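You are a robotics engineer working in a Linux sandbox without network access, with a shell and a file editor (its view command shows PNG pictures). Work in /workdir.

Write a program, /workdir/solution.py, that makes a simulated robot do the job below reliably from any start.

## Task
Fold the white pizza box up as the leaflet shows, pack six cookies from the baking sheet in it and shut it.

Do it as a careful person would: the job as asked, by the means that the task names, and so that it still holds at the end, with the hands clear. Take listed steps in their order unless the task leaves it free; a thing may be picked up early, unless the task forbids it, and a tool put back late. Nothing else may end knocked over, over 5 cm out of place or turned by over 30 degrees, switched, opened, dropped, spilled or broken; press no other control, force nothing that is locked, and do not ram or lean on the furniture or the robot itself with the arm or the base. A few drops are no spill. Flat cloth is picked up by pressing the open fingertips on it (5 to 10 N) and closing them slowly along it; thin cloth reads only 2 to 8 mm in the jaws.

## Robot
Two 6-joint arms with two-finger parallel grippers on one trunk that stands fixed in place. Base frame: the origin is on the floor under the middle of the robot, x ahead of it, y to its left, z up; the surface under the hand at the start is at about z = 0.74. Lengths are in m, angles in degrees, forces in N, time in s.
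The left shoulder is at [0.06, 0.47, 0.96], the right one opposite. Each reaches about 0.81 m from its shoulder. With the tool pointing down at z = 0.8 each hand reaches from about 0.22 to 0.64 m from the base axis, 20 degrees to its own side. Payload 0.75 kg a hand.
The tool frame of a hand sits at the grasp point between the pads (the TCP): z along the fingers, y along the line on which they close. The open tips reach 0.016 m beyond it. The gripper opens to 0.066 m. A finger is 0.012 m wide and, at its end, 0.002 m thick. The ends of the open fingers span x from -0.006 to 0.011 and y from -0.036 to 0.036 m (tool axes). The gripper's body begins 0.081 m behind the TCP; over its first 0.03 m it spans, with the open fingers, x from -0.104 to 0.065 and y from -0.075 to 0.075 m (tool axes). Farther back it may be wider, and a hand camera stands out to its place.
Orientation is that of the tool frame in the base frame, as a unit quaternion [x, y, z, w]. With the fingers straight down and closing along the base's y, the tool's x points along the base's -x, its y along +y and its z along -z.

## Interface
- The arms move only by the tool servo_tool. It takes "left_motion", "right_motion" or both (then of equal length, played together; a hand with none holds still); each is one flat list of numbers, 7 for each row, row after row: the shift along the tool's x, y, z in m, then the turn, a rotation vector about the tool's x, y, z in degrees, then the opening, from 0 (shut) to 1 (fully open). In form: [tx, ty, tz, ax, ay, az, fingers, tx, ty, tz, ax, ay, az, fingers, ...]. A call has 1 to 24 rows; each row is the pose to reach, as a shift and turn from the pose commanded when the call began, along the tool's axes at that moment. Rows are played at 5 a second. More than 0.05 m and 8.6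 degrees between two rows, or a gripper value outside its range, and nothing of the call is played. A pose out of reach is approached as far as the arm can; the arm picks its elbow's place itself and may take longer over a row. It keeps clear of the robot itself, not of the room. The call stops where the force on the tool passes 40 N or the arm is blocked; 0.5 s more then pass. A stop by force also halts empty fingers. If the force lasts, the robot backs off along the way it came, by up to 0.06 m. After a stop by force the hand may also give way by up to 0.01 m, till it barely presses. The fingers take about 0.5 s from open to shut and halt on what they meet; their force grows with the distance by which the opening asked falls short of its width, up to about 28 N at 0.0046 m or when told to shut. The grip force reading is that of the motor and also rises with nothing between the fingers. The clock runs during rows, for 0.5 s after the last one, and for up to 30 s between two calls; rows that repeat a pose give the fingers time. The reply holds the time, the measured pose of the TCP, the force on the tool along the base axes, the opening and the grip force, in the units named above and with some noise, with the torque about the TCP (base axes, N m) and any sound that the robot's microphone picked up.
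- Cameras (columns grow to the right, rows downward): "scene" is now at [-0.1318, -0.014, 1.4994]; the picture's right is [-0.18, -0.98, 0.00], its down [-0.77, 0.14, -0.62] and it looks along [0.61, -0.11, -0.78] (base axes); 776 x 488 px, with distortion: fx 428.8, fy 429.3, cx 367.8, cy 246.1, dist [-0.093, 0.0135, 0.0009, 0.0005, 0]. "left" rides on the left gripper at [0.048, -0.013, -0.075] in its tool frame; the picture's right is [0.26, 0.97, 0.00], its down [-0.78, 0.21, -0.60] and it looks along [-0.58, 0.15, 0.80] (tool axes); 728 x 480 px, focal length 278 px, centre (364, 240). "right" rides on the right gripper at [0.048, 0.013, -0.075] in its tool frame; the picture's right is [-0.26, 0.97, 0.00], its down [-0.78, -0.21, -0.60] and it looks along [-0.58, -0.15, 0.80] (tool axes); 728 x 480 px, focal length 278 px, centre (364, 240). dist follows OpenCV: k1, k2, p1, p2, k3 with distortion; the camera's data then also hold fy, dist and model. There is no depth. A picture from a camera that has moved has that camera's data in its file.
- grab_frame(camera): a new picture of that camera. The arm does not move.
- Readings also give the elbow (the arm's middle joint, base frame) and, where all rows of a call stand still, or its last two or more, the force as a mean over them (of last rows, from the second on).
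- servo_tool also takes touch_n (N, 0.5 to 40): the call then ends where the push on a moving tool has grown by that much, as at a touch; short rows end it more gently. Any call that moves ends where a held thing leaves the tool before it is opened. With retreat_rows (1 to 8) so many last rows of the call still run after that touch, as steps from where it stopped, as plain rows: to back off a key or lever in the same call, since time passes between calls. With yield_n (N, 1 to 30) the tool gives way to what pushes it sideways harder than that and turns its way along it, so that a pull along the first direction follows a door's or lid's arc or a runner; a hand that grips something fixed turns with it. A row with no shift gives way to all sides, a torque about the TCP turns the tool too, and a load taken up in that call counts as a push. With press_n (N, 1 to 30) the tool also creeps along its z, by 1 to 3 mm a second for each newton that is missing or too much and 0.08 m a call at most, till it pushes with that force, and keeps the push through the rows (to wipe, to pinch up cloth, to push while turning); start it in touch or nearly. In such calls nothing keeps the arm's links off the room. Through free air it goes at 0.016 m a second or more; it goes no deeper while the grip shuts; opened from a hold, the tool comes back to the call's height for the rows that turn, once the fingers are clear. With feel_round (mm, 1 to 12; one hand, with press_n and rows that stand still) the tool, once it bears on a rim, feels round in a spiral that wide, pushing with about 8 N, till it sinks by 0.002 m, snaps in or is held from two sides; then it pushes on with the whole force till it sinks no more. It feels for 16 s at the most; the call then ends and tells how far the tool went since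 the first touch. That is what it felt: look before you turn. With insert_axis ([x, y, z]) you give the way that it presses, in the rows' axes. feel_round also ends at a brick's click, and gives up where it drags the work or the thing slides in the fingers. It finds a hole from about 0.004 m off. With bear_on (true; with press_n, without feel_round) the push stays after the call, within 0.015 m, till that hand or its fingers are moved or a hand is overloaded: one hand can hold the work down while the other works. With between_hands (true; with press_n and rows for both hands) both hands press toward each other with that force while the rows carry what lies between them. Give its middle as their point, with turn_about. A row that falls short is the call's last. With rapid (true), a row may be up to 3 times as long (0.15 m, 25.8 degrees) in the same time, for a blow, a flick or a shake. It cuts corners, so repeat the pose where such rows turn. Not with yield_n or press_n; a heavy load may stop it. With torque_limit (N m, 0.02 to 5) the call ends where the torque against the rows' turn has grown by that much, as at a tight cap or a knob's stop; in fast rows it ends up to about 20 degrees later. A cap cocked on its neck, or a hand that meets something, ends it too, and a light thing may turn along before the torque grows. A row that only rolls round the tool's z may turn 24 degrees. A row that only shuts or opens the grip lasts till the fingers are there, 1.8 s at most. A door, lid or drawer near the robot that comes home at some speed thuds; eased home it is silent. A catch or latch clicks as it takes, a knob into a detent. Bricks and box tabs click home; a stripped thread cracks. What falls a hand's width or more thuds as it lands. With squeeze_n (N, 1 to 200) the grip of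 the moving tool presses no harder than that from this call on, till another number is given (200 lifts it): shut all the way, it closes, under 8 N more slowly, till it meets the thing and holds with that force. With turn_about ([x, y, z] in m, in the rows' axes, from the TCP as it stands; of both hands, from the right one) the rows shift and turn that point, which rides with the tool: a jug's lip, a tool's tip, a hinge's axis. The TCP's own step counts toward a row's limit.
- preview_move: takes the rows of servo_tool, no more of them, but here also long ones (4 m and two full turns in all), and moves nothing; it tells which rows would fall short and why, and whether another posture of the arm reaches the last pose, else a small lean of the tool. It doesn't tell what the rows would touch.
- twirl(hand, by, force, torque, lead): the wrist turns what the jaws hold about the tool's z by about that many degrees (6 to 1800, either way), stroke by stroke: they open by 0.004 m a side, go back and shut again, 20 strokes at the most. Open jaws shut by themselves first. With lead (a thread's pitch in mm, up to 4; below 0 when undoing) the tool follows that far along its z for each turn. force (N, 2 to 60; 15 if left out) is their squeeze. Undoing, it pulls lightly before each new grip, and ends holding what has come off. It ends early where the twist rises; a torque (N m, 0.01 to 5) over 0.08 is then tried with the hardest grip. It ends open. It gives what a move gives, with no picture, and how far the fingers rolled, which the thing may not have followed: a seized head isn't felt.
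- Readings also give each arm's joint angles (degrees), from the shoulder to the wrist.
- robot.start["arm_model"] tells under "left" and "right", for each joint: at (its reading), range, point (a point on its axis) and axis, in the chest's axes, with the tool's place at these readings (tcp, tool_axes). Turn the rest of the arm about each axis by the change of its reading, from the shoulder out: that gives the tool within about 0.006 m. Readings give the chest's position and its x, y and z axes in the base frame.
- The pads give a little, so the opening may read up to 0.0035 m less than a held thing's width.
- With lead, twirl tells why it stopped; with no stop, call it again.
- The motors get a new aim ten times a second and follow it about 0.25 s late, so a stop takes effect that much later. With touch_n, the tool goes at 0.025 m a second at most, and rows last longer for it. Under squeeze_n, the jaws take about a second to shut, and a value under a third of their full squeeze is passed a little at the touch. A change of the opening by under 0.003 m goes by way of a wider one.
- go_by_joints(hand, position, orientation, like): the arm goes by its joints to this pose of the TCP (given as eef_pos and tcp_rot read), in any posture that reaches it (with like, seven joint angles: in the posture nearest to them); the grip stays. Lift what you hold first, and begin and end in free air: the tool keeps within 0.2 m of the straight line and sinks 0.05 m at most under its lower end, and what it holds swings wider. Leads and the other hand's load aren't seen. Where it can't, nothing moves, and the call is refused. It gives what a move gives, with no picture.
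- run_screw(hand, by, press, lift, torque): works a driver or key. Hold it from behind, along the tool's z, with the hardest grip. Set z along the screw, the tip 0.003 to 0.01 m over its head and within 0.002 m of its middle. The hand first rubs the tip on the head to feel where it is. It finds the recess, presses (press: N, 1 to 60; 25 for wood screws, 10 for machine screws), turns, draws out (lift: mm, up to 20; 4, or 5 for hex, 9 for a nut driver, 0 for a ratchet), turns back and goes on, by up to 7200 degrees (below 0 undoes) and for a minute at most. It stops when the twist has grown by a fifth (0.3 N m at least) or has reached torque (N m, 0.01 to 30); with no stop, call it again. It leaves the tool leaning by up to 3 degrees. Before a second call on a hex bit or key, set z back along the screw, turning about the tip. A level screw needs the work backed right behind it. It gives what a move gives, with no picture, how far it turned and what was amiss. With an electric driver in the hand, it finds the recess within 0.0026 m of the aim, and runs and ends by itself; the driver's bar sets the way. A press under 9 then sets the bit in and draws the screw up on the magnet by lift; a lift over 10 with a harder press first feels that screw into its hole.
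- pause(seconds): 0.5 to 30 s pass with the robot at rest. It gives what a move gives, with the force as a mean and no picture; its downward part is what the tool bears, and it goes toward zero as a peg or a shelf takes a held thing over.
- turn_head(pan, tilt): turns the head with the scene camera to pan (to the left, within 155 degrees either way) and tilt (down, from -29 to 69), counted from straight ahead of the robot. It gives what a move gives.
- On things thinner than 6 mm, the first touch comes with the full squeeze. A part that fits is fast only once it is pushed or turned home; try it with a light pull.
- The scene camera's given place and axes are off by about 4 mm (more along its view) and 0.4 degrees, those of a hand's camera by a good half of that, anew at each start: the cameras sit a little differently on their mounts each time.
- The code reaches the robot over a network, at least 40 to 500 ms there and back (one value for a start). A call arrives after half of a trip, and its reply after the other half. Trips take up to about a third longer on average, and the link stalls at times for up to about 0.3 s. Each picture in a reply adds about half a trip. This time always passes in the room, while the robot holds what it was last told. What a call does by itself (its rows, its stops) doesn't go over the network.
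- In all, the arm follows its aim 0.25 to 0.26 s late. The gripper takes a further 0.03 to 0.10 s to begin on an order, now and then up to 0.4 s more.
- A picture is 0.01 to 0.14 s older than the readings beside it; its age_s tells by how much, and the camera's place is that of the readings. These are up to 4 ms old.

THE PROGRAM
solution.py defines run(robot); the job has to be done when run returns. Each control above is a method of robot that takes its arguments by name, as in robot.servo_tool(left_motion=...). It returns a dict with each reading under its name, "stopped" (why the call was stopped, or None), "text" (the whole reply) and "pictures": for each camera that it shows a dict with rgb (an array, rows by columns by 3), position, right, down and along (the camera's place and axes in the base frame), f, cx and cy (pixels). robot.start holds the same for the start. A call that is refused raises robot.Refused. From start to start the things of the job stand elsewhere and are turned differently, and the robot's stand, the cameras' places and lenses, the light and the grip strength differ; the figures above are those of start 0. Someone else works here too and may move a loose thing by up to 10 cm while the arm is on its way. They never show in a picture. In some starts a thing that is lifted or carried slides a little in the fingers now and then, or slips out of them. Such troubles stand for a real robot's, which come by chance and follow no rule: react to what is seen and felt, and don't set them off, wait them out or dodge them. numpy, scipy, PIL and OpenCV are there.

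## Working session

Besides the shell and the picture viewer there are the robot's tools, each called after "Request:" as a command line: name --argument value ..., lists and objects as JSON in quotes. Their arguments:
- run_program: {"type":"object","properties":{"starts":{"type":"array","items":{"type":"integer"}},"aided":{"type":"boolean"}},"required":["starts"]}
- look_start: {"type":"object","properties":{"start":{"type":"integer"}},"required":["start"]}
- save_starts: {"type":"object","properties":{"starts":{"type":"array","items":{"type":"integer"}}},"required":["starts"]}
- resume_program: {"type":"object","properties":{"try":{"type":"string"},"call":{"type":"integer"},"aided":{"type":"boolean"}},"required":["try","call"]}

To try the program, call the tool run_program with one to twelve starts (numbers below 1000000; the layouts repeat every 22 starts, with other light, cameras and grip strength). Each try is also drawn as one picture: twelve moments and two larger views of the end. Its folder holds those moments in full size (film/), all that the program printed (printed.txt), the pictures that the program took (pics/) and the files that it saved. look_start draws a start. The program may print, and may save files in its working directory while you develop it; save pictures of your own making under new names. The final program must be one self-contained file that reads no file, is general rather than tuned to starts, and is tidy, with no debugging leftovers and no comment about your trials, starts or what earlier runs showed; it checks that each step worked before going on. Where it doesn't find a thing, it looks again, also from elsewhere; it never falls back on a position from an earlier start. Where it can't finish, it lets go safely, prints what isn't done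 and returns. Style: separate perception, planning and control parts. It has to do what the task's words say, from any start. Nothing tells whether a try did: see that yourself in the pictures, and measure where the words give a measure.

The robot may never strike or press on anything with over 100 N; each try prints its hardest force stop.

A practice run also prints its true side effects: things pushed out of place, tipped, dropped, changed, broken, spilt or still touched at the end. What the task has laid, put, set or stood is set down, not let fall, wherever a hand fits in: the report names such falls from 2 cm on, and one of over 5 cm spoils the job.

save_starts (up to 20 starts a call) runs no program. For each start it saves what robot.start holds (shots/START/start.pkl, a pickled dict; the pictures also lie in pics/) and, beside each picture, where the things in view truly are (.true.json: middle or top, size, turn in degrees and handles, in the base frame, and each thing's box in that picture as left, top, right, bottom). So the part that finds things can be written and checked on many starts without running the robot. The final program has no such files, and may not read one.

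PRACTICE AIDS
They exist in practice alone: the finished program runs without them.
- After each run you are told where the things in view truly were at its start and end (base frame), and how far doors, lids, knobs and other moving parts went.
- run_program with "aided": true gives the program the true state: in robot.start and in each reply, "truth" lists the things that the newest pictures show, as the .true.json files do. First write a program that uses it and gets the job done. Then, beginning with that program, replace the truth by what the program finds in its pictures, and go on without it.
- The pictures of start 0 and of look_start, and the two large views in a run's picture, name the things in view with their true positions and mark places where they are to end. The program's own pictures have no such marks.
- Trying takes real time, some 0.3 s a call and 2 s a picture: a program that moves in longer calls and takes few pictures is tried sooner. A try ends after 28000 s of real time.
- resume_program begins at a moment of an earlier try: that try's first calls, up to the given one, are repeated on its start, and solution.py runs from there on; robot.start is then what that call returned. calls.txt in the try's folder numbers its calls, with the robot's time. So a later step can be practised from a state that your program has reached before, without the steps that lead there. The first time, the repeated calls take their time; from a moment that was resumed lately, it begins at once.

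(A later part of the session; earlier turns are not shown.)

```bash
cd /workdir; for f in runs/029*; do cut -c1-150 $f/log.txt; tail -3 $f/printed.txt; done
```

```text
calib right 208 0.15 [0.1 0.4 -1.4 -0.0 1.1 -1.2 -0.1 0.0 -0.1 0.0 -0.0 -0.0]
calib right 92 0.09 [0.2 0.1 -0.7 -0.1 0.7 -1.3 -0.2 0.3 -0.9 0.0 0.0 0.0]
calib right 92 0.11 [0.2 0.3 -0.7 -0.3 0.3 -1.3 1.1 0.0 -1.1 0.1 -0.0 -0.0]
calib right 108 0.08 [0.3 0.1 -0.3 -0.4 0.1 -1.2 0.6 -0.2 -1.5 0.1 -0.0 -0.0]
saved 7
12 press 0.03 r e [-1.0 -1.3 -0.0] [-0.2 0.2 0.2] F [-7 -3 26] w 65.9 0 box[448 -240 741] -175
13 tilt -2.6 0.66 r e [-0.9 -1.3 0.2] [-0.3 0.2 0.1] F [-15 -5 24] w 65.9 0 box[448 -240 741] -175
14 tilt -2.1 -0.04 r e [-0.9 -1.3 -0.2] [-0.1 0.7 0.1] F [-1 -0 27] w 65.9 0 box[448 -240 741] -175
15 tilt -2.5 0.29 r e [-0.9 -1.3 0.1] [-0.1 0.3 0.1] F [-10 -4 23] w 65.9 0 box[448 -240 741] -175
stage ls ph0 0 d 17.4 z 0.3 cap 42 top 60 stuck to 60
16 sq r e [2.7 -1.3 0.0] [0.0 -0.2 0.1] F [5 1 22] w 65.4 8 box[448 -240 741] -175
17 roll t42 w56.1 r e [-10.0 -3.7 -16.0] [-0.8 1.8 -0.6] F [3 1 7] w 10.8 0 box[452 -240 741] -175
19 rest r e [0.7 -0.3 1.7] [0.1 -0.3 -0.4] F [-7 -3 1] w 66.0 0 box[437 -242 741] -174
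22 press 0.17 r e [-2.1 -0.2 -0.4] [-0.3 0.3 0.1] F [-2 -1 22] w 65.6 0 box[436 -242 741] -174
stage ls ph0 0 d 17.4 z 0.1 cap 42 top 59 stuck to 59
23 sq r e [1.4 -0.3 0.2] [-0.1 -0.3 -0.0] F [1 -0 20] w 65.1 8 box[436 -242 741] -174
24 roll t42 w56.3 r e [-5.4 -2.6 -9.4] [-0.2 1.1 -0.9] F [4 1 4] w 30.2 0 box[438 -242 741] -174
26 rest r e [0.1 2.0 5.0] [-0.1 -0.1 -0.2] F [-8 -3 1] w 66.1 0 box[427 -243 741] -174
29 press 0.03 r e [-1.1 -0.8 0.1] [0.0 0.3 0.1] F [-3 -1 25] w 66.2 0 box[427 -244 741] -174
30 tilt -2.9 1.02 r e [-0.8 -0.9 0.5] [0.0 0.0 0.0] F [-9 -1 22] w 65.7 0 box[427 -243 741] -174
31 tilt -2.4 0.07 r e [-0.9 -0.9 0.1] [0.0 0.4 0.1] F [2 1 26] w 65.7 0 box[427 -243 741] -174
32 tilt -2.8 0.35 r e [-0.9 -0.9 0.3] [0.0 -0.0 0.1] F [-6 -1 23] w 65.7 0 box[427 -243 741] -174
stage ls ph0 0 d 17.4 z 0.3 cap 42 top 59 stuck to 59
33 sq r e [2.7 -1.0 0.2] [0.3 -0.4 0.0] F [7 2 24] w 65.5 8 box[427 -243 741] -174
34 roll t42 w56.3 r e [-13.7 -3.7 -20.0] [-0.9 2.3 -0.1] F [2 0 3] w 0.0 2 box[430 -244 741] -174
36 rest r e [-1.9 -0.3 -0.1] [0.1 -0.1 0.2] F [-7 -2 1] w 66.0 0 box[415 -246 741] -173
39 press 0.27 r e [-1.6 -0.9 0.0] [0.0 -0.0 -0.1] F [-6 -3 27] w 66.0 0 box[414 -246 741] -173
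stage ls ph0 0 d 17.4 z 0.3 cap 42 top 59 stuck to 59
40 sq r e [2.2 -0.9 -0.1] [0.0 -0.0 -0.1] F [2 -0 28] w 65.5 9 box[414 -246 741] -173
41 roll t42 w56.3 r e [-10.7 -2.6 -16.4] [-0.9 1.9 0.0] F [1 0 8] w 9.7 0 box[418 -246 741] -173
43 rest r e [-2.4 -0.6 -2.3] [0.2 -0.0 -0.0] F [-7 -2 1] w 65.7 0 box[403 -249 741] -172
46 press -0.11 r e [1.1 0.8 0.1] [0.1 -0.1 0.0] F [1 -0 27] w 65.7 1 box[403 -249 741] -172
47 tilt -3.2 0.09 r e [1.2 0.8 0.3] [0.1 -0.5 0.0] F [-3 -2 24] w 65.7 1 box[403 -249 741] -172
stage ls ph0 0 d 17.4 z 0.4 cap 42 top 59 stuck to 59
48 sq r e [4.1 0.7 0.3] [0.4 -0.7 0.0] F [6 1 24] w 63.4 8 box[404 -248 741] -172
49 roll t42 w56.3 r e [-12.0 -3.2 -18.9] [-0.6 2.3 -0.3] F [0 1 0] w 0.0 25 box[404 -250 741] -172 ls=4
51 rest r e [0.4 0.9 2.1] [0.3 -0.2 -0.4] F [-6 -1 1] w 65.4 0 box[388 -253 741] -171 ls=4
54 press 0.90 r e [-1.0 -0.2 0.4] [-0.0 0.1 0.2] F [-6 -1 31] w 63.4 0 box[388 -253 741] -171 ls=4
stage ls ph0 4 d 16.4 z 0.8 cap 42 top 64 stuck to 64
55 sq r e [3.5 -0.2 0.2] [0.3 -0.9 0.1] F [6 1 25] w 61.6 9 box[388 -253 741] -171 ls=5
56 roll t42 w54.3 r e [2.8 -2.3 -0.0] [0.4 -0.6 -0.8] F [8 1 16] w 53.9 7 box[385 -253 741] -172 ls=62
58 rest r e [-3.6 -1.4 -1.4] [0.3 -0.3 0.2] F [-6 -2 1] w 66.0 0 box[379 -256 741] -171 ls=28
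61 press -0.11 r e [-3.3 -1.7 -0.7] [-0.3 0.4 -0.0] F [0 0 25] w 66.0 0 box[379 -256 741] -171 ls=28
stage ls ph0 28 d 22.3 z 0.3 cap 42 top 151 stuck to 79
62 sq r e [0.7 -1.7 -0.1] [-0.1 0.1 0.0] F [5 2 24] w 65.8 9 box[379 -256 741] -171 ls=28
63 roll t32 w49.1 r e [-0.4 -4.3 -1.3] [-0.4 0.2 -0.7] F [3 -0 14] w 48.5 6 box[379 -256 741] -171 ls=84
64 close t42 w9.6 r e [4.5 -3.6 3.3] [-0.3 -0.6 -0.3] F [7 1 16] w 12.3 8 box[377 -256 741] -171 ls=137 lbe=-3 lfe=-3
STOP stopped in row 2 (right hand): the force on the tool passed its limit at 40 N (the readings are from after the stop); the commanded pose is now t
66 rest r e [-27.9 -3.6 0.8] [-0.6 -42.7 0.0] F [1 1 4] w 18.7 2 box[376 -256 741] -171 ls=128
saved 67
SHORT right hand out of reach, approached as far as the arm can: row 1 (row 1: the arm would meet the robot's body; short by 0.013 m and 2.0 degrees)
72 press 0.94 r e [1.1 0.0 4.7] [0.2 0.1 0.4] F [-1 -0 2] w 65.2 0 box[369 -259 741] -171 ls=74
73 tilt -1.7 -0.06 r e [4.6 0.4 4.2] [0.2 -0.3 -0.1] F [3 1 1] w 65.2 0 box[369 -259 741] -171 ls=74
74 tilt -2.1 0.87 r e [4.0 0.7 4.0] [0.4 -0.5 -0.2] F [1 0 2] w 65.2 0 box[369 -259 741] -171 ls=74
75 tilt -1.6 -0.02 r e [4.5 0.2 3.7] [0.2 -0.2 -0.1] F [2 2 2] w 65.2 0 box[369 -259 741] -171 ls=74
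stage rs ph0 0 d 17.4 z 3.6 cap 42 top 60 stuck to 60
76 sq r e [6.2 0.9 1.8] [0.4 -0.9 0.2] F [2 2 -2] w 54.1 0 box[369 -259 741] -171 ls=74
77 roll t42 w56.1 r e [-0.8 -3.6 3.6] [-0.1 1.1 0.8] F [4 1 2] w 1.1 0 box[369 -259 741] -171 ls=74
79 rest r e [-5.7 -6.4 9.7] [-0.7 1.3 0.5] F [-3 -2 -2] w 65.8 0 box[369 -259 741] -171 ls=74
82 press 0.27 r e [5.9 3.3 -4.7] [0.5 -1.3 0.0] F [4 1 10] w 65.2 0 box[367 -259 758] -171 t13 ls=73
stage rs ph0 0 d 17.4 z -1.9 cap 42 top 60 stuck to 60
83 sq r e [7.1 3.6 -6.0] [0.8 -1.5 0.0] F [4 2 4] w 49.2 0 box[334 -260 772] -170 t38 ls=73
84 roll t42 w56.1 r e [1.7 -0.6 -7.0] [0.4 -0.1 0.4] F [4 2 3] w 0.0 0 box[332 -260 742] -173 ls=73
86 rest r e [-4.4 -3.7 2.2] [-0.3 0.1 0.0] F [-3 -2 -3] w 66.1 0 box[351 -255 741] -174 ls=73
SHORT right hand out of reach, approached as far as the arm can: row 1 (row 1: the arm would meet the robot's body; short by 0.01 m and 1.0 degrees)
SHORT right hand out of reach, approached as far as the arm can: row 1 (row 1: the arm would meet the robot's body; short by 0.006 m and 1.0 degrees)
SHORT right hand out of reach, approached as far as the arm can: row 1 (row 1: the arm would meet the robot's body; short by 0.022 m and 3.0 degrees)
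89 press 0.27 r e [-5.3 2.1 5.9] [-0.2 -0.2 1.0] F [-2 -0 -2] w 66.1 0 box[351 -255 741] -174 ls=73
stage rs ph0 0 d 17.4 z 3.9 cap 42 top 60 stuck to 60
90 sq r e [-2.8 2.6 5.8] [0.2 -0.5 0.7] F [-1 -1 -3] w 51.1 0 box[351 -255 741] -174 ls=73
91 roll t42 w56.1 r e [-8.8 -1.7 10.1] [-1.0 1.7 1.2] F [4 3 1] w 0.7 0 box[351 -255 741] -174 ls=73
93 rest r e [-14.4 -6.1 17.3] [-1.8 1.8 0.7] F [-3 -3 -2] w 66.1 0 box[351 -255 741] -174 ls=73
SHORT right hand out of reach, approached as far as the arm can: row 1 (row 1: the arm would meet the robot's body; short by 0.008 m and 1.0 degrees)
SHORT right hand out of reach, approached as far as the arm can: row 1 (row 1: the arm would meet the robot's body; short by 0.008 m and 1.0 degrees)
SHORT right hand out of reach, approached as far as the arm can: row 1 (row 1: the arm would meet the robot's body; short by 0.02 m and 3.0 degrees)
96 press 0.82 r e [-3.1 -0.8 11.0] [-0.5 0.3 0.5] F [-1 -1 2] w 66.1 0 box[351 -255 741] -174 ls=73
97 tilt -1.1 0.11 r e [-1.2 -0.8 10.1] [-0.7 -0.0 0.5] F [3 1 2] w 66.1 0 box[351 -255 741] -174 ls=73
stage rs ph0 0 d 17.4 z 13.9 cap 42 top 60 stuck to 60
98 sq r e [1.1 1.2 6.3] [0.1 -0.7 0.4] F [-1 -2 -2] w 51.0 0 box[351 -255 741] -174 ls=73
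99 roll t42 w56.1 r e [-7.0 -3.9 7.4] [-1.2 1.4 0.7] F [4 2 2] w 0.0 0 box[351 -255 741] -174 ls=73
101 rest r e [-10.7 -7.6 15.2] [-1.8 1.6 0.3] F [-4 -2 -2] w 65.8 0 box[351 -255 741] -174 ls=73
SHORT right hand out of reach, approached as far as the arm can: row 1 (row 1: the arm would meet the robot's body; short by 0.006 m and 1.0 degrees)
SHORT right hand out of reach, approached as far as the arm can: row 1 (row 1: the arm would meet the robot's body; short by 0.005 m and 1.0 degrees)
SHORT right hand out of reach, approached as far as the arm can: row 1 (row 1: the arm would meet the robot's body; short by 0.018 m and 3.0 degrees)
104 press 0.90 r e [-2.1 -1.3 8.9] [-0.7 0.5 0.2] F [-1 -0 2] w 65.8 0 box[351 -255 741] -174 ls=73
105 tilt -0.6 -0.01 r e [-0.2 0.8 8.3] [-0.3 0.0 0.4] F [2 3 1] w 65.8 0 box[351 -255 741] -174 ls=73
106 tilt -1.0 1.00 r e [-0.7 1.1 8.5] [-0.3 -0.3 0.4] F [-0 0 1] w 65.8 0 box[351 -255 741] -174 ls=73
107 tilt -0.5 0.11 r e [-0.6 1.2 8.3] [-0.1 0.2 0.4] F [2 2 -0] w 65.8 0 box[351 -255 741] -174 ls=73
stage rs ph0 0 d 17.4 z 22.4 cap 42 top 60 stuck to 60
108 sq r e [0.9 2.9 5.0] [0.0 -0.6 0.5] F [0 -1 -3] w 46.2 0 box[351 -255 741] -174 ls=73
109 roll t42 w56.1 r e [-4.9 -1.8 8.3] [-1.2 1.7 0.8] F [5 2 2] w 0.2 0 box[351 -255 741] -174 ls=73
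111 rest r e [-10.1 -5.7 16.5] [-1.7 1.9 0.3] F [-3 -3 -1] w 66.2 0 box[351 -255 741] -174 ls=73
SHORT right hand out of reach, approached as far as the arm can: row 1 (row 1: the arm would meet the robot's body; short by 0.011 m and 2.0 degrees)
113 press 0.88 r e [0.4 1.1 5.1] [-0.1 0.2 0.0] F [-1 0 2] w 66.2 0 box[351 -255 741] -174 ls=73
114 tilt 0.0 0.12 r e [2.5 2.5 4.5] [0.2 -0.1 0.2] F [1 1 1] w 66.2 0 box[351 -255 741] -174 ls=73
stage rs ph0 0 d 17.4 z 26.8 cap 42 top 60 stuck to 60
115 sq r e [6.3 5.7 1.2] [0.7 -0.9 0.5] F [1 1 -3] w 54.4 0 box[351 -255 741] -174 ls=73
116 roll t42 w56.1 r e [0.2 1.2 2.7] [-0.4 1.1 0.9] F [3 2 2] w 0.4 24 box[351 -255 741] -174 ls=73
118 rest r e [-4.8 -2.5 11.7] [-1.0 1.1 0.5] F [-3 -2 -2] w 66.0 0 box[351 -255 741] -174 ls=73
121 press 0.89 r e [3.7 3.1 -5.2] [0.8 -1.2 0.0] F [1 1 2] w 66.0 0 box[351 -255 741] -174 ls=73
122 tilt 0.5 0.09 r e [5.5 4.9 -5.5] [0.9 -1.4 -0.5] F [2 2 0] w 66.0 0 box[351 -255 741] -174 ls=73
stage rs ph0 0 d 17.4 z 20.5 cap 42 top 60 stuck to 60
123 sq r e [8.1 4.9 -5.6] [0.9 -1.6 0.0] F [2 2 1] w 53.9 0 box[351 -255 741] -174 ls=73
124 roll t42 w56.1 r e [2.7 2.0 -5.6] [0.5 -0.0 0.4] F [3 2 1] w 0.0 0 box[351 -255 741] -174 ls=73
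126 rest r e [-2.6 -0.5 1.2] [-0.3 0.2 -0.3] F [-3 -3 -1] w 65.9 0 box[351 -255 741] -174 ls=73
saved 127
calib right 259 0.15 [2.4 1.0 -1.7 -5.9 -0.4 -0.1 -0.0 0.1 -0.0 -0.0 -0.0 -0.0]
calib right 85 0.1 [2.6 0.2 0.1 -6.1 -1.4 0.0 -0.1 1.4 -2.4 0.0 0.0 -0.0]
calib right 106 0.1 [2.5 -0.3 0.7 -6.1 -1.8 -0.0 -0.5 2.8 -1.8 -0.0 -0.0 -0.1]
calib right 113 0.06 [2.7 -0.3 1.0 -6.1 -2.1 0.1 -0.9 2.1 -2.3 -0.1 -0.0 -0.1]
saved 7
12 press 0.49 r e [-0.4 -1.8 -0.8] [-0.4 0.3 -0.0] F [-4 -2 28] w 64.8 0 box[374 -221 741] 175
13 tilt -1.7 0.39 r e [-0.5 -1.8 -1.1] [-0.4 0.7 -0.0] F [-3 -1 28] w 64.8 0 box[374 -221 741] 175
stage ls ph0 0 d 17.4 z -0.7 cap 42 top 60 stuck to 60
14 sq r e [2.7 -1.8 0.3] [-0.1 -0.1 -0.1] F [2 1 28] w 63.8 6 box[375 -221 741] 175
15 roll t42 w56.1 r e [-8.7 -3.0 -13.6] [-0.9 1.7 -0.0] F [1 1 7] w 21.3 0 box[380 -222 741] 174
17 rest r e [-0.3 -0.3 -0.3] [0.3 0.1 0.0] F [-4 -3 1] w 65.6 0 box[372 -222 741] 175
19 press -0.09 r e [-0.6 -0.3 0.1] [-0.3 0.2 0.0] F [-1 1 25] w 66.0 2 box[372 -221 741] 175
20 tilt -2.1 0.18 r e [-0.7 -0.1 0.3] [-0.3 0.1 0.0] F [-5 -3 22] w 66.0 1 box[372 -221 741] 175
stage ls ph0 1 d 17.4 z -0.4 cap 42 top 60 stuck to 60
21 sq r e [2.5 -0.4 -0.0] [-0.2 -0.0 0.0] F [6 3 24] w 63.9 6 box[372 -222 741] 175
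22 roll t42 w56.2 r e [-8.0 -1.4 -11.6] [-0.9 1.4 -0.1] F [-1 1 10] w 28.1 0 box[376 -222 741] 174
24 rest r e [0.7 -1.5 0.0] [0.2 0.2 -0.2] F [-4 -2 3] w 66.3 0 box[370 -223 741] 175
27 press 0.37 r e [-1.0 -2.1 -0.4] [-0.2 0.2 0.2] F [-2 -2 30] w 66.2 0 box[370 -223 741] 175
stage ls ph0 0 d 17.4 z -0.6 cap 42 top 59 stuck to 59
28 sq r e [2.3 -2.2 0.1] [0.1 -0.2 0.4] F [3 -0 28] w 64.1 4 box[370 -223 741] 175
29 roll t42 w56.3 r e [-8.2 -2.7 -11.7] [-0.7 1.4 0.2] F [-1 2 11] w 27.7 0 box[375 -224 741] 174
31 rest r e [-0.0 -0.5 -0.4] [0.2 0.2 0.1] F [-5 -3 1] w 65.6 0 box[368 -224 741] 175
33 press 0.04 r e [-0.1 -0.3 0.0] [0.0 -0.1 0.3] F [-3 -2 27] w 66.0 1 box[368 -224 741] 175
34 tilt -2.5 0.17 r e [-0.2 -0.2 0.3] [0.1 -0.4 0.3] F [-4 -2 24] w 66.0 2 box[368 -224 741] 175
stage ls ph0 1 d 17.4 z -0.5 cap 42 top 60 stuck to 60
35 sq r e [2.2 -0.4 0.2] [-0.0 -0.4 0.3] F [3 2 26] w 63.2 8 box[368 -224 741] 175
36 roll t42 w56.1 r e [-7.7 -1.8 -10.2] [-0.4 1.4 -0.4] F [-1 1 12] w 31.6 0 box[370 -225 741] 174
38 rest r e [-0.4 1.0 -0.0] [0.3 -0.1 -0.1] F [-5 -2 0] w 65.9 0 box[365 -226 741] 175
41 press 0.20 r e [0.5 -1.1 0.1] [-0.2 -0.2 0.1] F [-1 -2 26] w 65.8 0 box[365 -226 741] 175
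stage ls ph0 1 d 17.4 z -0.6 cap 42 top 59 stuck to 59
42 sq r e [3.0 -1.1 0.0] [0.1 -0.4 0.2] F [-0 -1 27] w 62.0 8 box[365 -226 741] 175
43 roll t42 w56.3 r e [-2.9 -1.4 -5.5] [-0.5 0.5 -0.0] F [-4 -1 19] w 45.1 0 box[366 -226 741] 175 ls=19
45 rest r e [0.7 -0.4 -0.8] [-0.2 -0.3 0.3] F [-4 -2 1] w 65.9 0 box[363 -226 741] 175 ls=19
47 press -0.07 r e [-1.3 -0.7 -0.0] [-0.2 0.1 0.2] F [-2 -1 26] w 65.9 0 box[363 -226 741] 175 ls=19
stage ls ph0 19 d 18.8 z -0.6 cap 42 top 79 stuck to 79
48 sq r e [0.6 -0.7 0.0] [-0.0 -0.1 0.3] F [3 0 24] w 62.0 9 box[363 -226 741] 175 ls=20
49 roll t42 w49.9 r e [-0.9 -1.9 -2.7] [-0.3 0.3 -0.5] F [5 2 13] w 45.9 5 box[360 -226 741] 175 ls=76
51 rest r e [0.2 -0.7 0.9] [-0.0 0.0 -0.1] F [-5 -2 2] w 66.2 0 box[351 -227 741] 175 ls=37
54 press 0.14 r e [-1.9 -1.1 -0.0] [-0.6 0.4 0.6] F [-7 -3 24] w 66.2 0 box[351 -227 741] 175 ls=37
stage ls ph0 37 d 26.9 z -0.3 cap 42 top 155 stuck to 65
55 sq r e [-0.1 -1.1 -0.5] [-0.5 0.3 0.8] F [-0 0 28] w 61.3 6 box[351 -227 741] 175 ls=39
56 roll t18 w55.8 r e [-1.8 -1.1 -1.2] [-0.8 0.5 0.5] F [-5 -2 34] w 51.8 4 box[351 -227 741] 175 ls=72
57 close t42 w10.5 r e [4.9 -3.1 -1.0] [-0.2 -0.3 0.1] F [4 2 18] w 12.4 7 box[351 -227 741] 175 ls=136 lbe=-2 lfe=-2
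59 rest r e [1.5 -0.2 -1.5] [-0.1 0.0 0.3] F [0 1 -3] w 66.1 0 box[346 -228 741] 175 ls=71
saved 60
SHORT right hand out of reach, approached as far as the arm can: row 9 (row 9: the arm would meet the robot's body; short by 0.024 m and 1.0 degrees)
SHORT right hand out of reach, approached as far as the arm can: row 1 (row 1: the arm would meet the robot's body; short by 0.023 m and 1.0 degrees)
SHORT right hand out of reach, approached as far as the arm can: row 1 (row 1: the arm would meet the robot's body; short by 0.021 m and 1.0 degrees)
SHORT right hand out of reach, approached as far as the arm can: row 1 (row 1: the arm would meet the robot's body; short by 0.028 m and 2.0 degrees)
65 press 0.68 r e [1.2 1.5 46.0] [-0.2 -2.0 -0.2] F [-1 -2 2] w 66.1 0 box[346 -228 741] 175 ls=71
66 tilt -1.7 0.02 r e [2.6 1.8 44.6] [-0.1 -2.1 -0.1] F [2 3 1] w 66.1 0 box[346 -228 741] 175 ls=71
67 tilt -2.1 0.83 r e [2.1 1.9 44.9] [-0.0 -2.2 -0.1] F [0 -0 1] w 66.1 0 box[346 -228 741] 175 ls=71
68 tilt -1.6 0.03 r e [2.0 1.5 44.7] [-0.0 -1.7 -0.2] F [2 3 1] w 66.1 0 box[346 -228 741] 175 ls=71
stage rs ph0 0 d 17.4 z 43.7 cap 42 top 59 stuck to 59
69 sq r e [1.4 3.7 38.9] [0.8 -2.9 -0.1] F [0 1 -4] w 48.7 0 box[346 -228 741] 175 ls=71
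70 roll t42 w56.3 r e [-1.6 -2.4 43.5] [-0.8 -1.5 0.4] F [3 2 1] w 0.0 26 box[346 -228 741] 175 ls=71
72 rest r e [-5.5 -7.1 54.6] [-2.3 -1.2 -0.2] F [-3 -3 -1] w 66.0 0 box[346 -228 741] 175 ls=71
SHORT right hand out of reach, approached as far as the arm can: row 1 (row 1: the arm would meet the robot's body; short by 0.017 m and 2.0 degrees)
75 press 0.26 r e [-0.4 -0.4 2.6] [0.4 0.2 0.0] F [1 1 0] w 66.0 0 box[346 -228 741] 175 ls=71
stage rs ph0 0 d 17.4 z 46.4 cap 42 top 59 stuck to 59
76 sq r e [0.1 -0.7 2.0] [0.7 -0.1 0.1] F [1 2 0] w 54.4 0 box[346 -228 741] 175 ls=71
77 roll t42 w56.3 r e [-3.7 -4.4 2.8] [0.2 1.4 0.8] F [3 1 2] w 0.2 26 box[346 -228 741] 175 ls=71
79 rest r e [-5.1 -10.6 11.7] [-1.4 1.4 0.4] F [-2 -4 -1] w 65.9 0 box[346 -228 741] 175 ls=71
SHORT right hand out of reach, approached as far as the arm can: row 1 (row 1: the arm would meet the robot's body; short by 0.011 m and 1.0 degrees)
82 press 0.69 r e [1.0 1.7 2.5] [0.2 -0.1 0.2] F [-0 -0 2] w 65.9 0 box[346 -228 741] 175 ls=71
83 tilt -1.1 0.00 r e [2.0 3.2 1.5] [0.7 -0.2 0.2] F [2 3 -0] w 65.9 0 box[346 -228 741] 175 ls=71
84 tilt -1.5 0.82 r e [1.2 3.8 1.6] [0.7 -0.5 0.2] F [0 1 1] w 65.9 0 box[346 -228 741] 175 ls=71
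85 tilt -1.0 0.78 r e [1.2 3.9 1.3] [0.7 -0.2 0.3] F [-0 1 1] w 65.9 0 box[346 -228 741] 175 ls=71
stage rs ph0 0 d 17.4 z 47.6 cap 42 top 59 stuck to 59
86 sq r e [0.2 2.2 2.4] [0.5 -0.4 0.1] F [1 2 0] w 38.6 0 box[346 -228 741] 175 ls=71
87 roll t42 w56.3 r e [-3.0 0.4 2.3] [0.1 1.0 0.9] F [4 2 2] w 0.2 0 box[346 -228 741] 175 ls=71
89 rest r e [-5.5 -5.1 11.0] [-1.2 0.9 0.3] F [-3 -3 -2] w 66.0 0 box[346 -228 741] 175 ls=71
SHORT right hand out of reach, approached as far as the arm can: row 1 (row 1: the arm would meet the robot's body; short by 0.012 m and 2.0 degrees)
91 press 0.94 r e [0.9 1.6 2.5] [0.2 -0.2 -0.2] F [-1 -0 2] w 66.0 0 box[346 -228 741] 175 ls=71
92 tilt -0.5 0.13 r e [2.7 1.5 2.0] [0.0 -0.1 0.0] F [2 2 0] w 66.0 0 box[346 -228 741] 175 ls=71
stage rs ph0 0 d 17.4 z 49.5 cap 42 top 59 stuck to 59
93 sq r e [2.7 2.0 1.0] [0.3 -0.6 -0.2] F [2 3 0] w 50.9 0 box[346 -228 741] 175 ls=71
94 roll t42 w56.3 r e [-1.3 -0.3 0.6] [0.2 0.8 0.6] F [3 1 1] w 0.2 0 box[346 -228 741] 175 ls=71
96 rest r e [-3.6 -6.2 8.9] [-1.3 0.7 -0.2] F [-3 -4 -2] w 66.0 0 box[346 -228 741] 175 ls=71
SHORT right hand out of reach, approached as far as the arm can: row 1 (row 1: the arm would meet the robot's body; short by 0.004 m and 0.0 degrees)
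99 press 0.70 r e [2.5 4.6 -3.0] [1.0 -0.8 -0.3] F [0 -0 2] w 66.0 0 box[346 -228 741] 175 ls=71
100 tilt 0.0 0.08 r e [3.3 5.2 -4.6] [1.1 -0.9 -0.2] F [2 2 1] w 66.0 0 box[346 -228 741] 175 ls=71
stage rs ph0 0 d 17.4 z 44.4 cap 42 top 59 stuck to 59
101 sq r e [3.0 5.3 -4.5] [1.0 -0.9 -0.3] F [-0 0 0] w 42.5 0 box[346 -228 741] 175 ls=71
102 roll t42 w56.3 r e [-0.9 3.7 -5.8] [0.9 0.4 0.4] F [4 2 1] w 0.1 26 box[346 -228 741] 175 ls=71
104 rest r e [-1.8 -2.0 3.7] [-0.3 0.4 -0.2] F [-2 -3 -2] w 66.1 0 box[346 -228 741] 175 ls=71
SHORT right hand out of reach, approached as far as the arm can: row 1 (row 1: the arm would meet the robot's body; short by 0.011 m and 2.0 degrees)
106 press 0.65 r e [2.5 3.0 0.6] [0.6 -0.5 0.4] F [-0 -1 1] w 66.1 0 box[346 -228 741] 175 ls=71
107 tilt 0.5 0.00 r e [3.0 4.4 -0.5] [0.6 -0.7 -0.2] F [2 2 1] w 66.1 0 box[346 -228 741] 175 ls=71
108 tilt 0.1 0.86 r e [2.4 4.5 -0.5] [0.8 -0.9 -0.3] F [-0 0 1] w 66.1 0 box[346 -228 741] 175 ls=71
109 tilt 0.6 -0.10 r e [2.4 4.3 -0.2] [0.9 -0.6 -0.3] F [3 2 -1] w 66.1 0 box[346 -228 741] 175 ls=71
stage rs ph0 0 d 17.4 z 43.8 cap 42 top 59 stuck to 59
110 sq r e [1.8 3.3 0.6] [0.7 -0.8 -0.0] F [1 3 0] w 51.8 0 box[346 -228 741] 175 ls=71
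111 roll t42 w56.3 r e [-1.7 1.7 -1.0] [0.2 0.5 0.8] F [2 2 2] w 0.1 20 box[346 -228 741] 175 ls=71
113 rest r e [-3.8 -4.5 8.4] [-1.1 0.7 -0.1] F [-2 -3 -2] w 66.2 0 box[346 -228 741] 175 ls=71
SHORT right hand out of reach, approached as far as the arm can: row 1 (row 1: the arm would meet the robot's body; short by 0.009 m and 1.0 degrees)
115 press 0.82 r e [2.5 3.0 -0.2] [0.5 -0.6 0.1] F [-1 -1 2] w 66.2 0 box[346 -228 741] 175 ls=71
116 tilt 1.1 0.02 r e [4.0 4.2 -0.9] [1.0 -0.7 0.2] F [3 2 1] w 66.2 0 box[346 -228 741] 175 ls=71
117 tilt 0.7 0.82 r e [2.8 4.5 -0.8] [1.0 -0.9 0.2] F [1 0 2] w 66.2 0 box[346 -228 741] 175 ls=71
118 tilt 1.2 0.18 r e [2.9 4.4 -1.1] [0.9 -0.6 0.3] F [2 1 0] w 66.2 0 box[346 -228 741] 175 ls=71
stage rs ph0 0 d 17.4 z 42.4 cap 42 top 59 stuck to 59
119 sq r e [2.8 4.8 0.1] [0.9 -0.9 0.1] F [1 1 2] w 51.2 0 box[346 -228 741] 175 ls=71
120 roll t42 w56.3 r e [-1.4 0.8 -1.5] [0.4 0.6 0.6] F [3 1 1] w 0.1 0 box[346 -228 741] 175 ls=71
122 rest r e [-3.0 -4.4 7.9] [-1.0 0.4 -0.1] F [-3 -3 -2] w 66.2 0 box[346 -228 741] 175 ls=71
saved 123
```

```bash
cd /workdir; ls
```

```text
__pycache__
dev.py
dev2.py
dev3.py
lay.py
lib.py
log.txt
mon.py
pics
rect.py
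runs
shots
skills.py
solution.py
start0
t1.py
t2.py
t3.py
t4.py
t5.py
t6.py
t7.py
t8.py
v
vis.py
```

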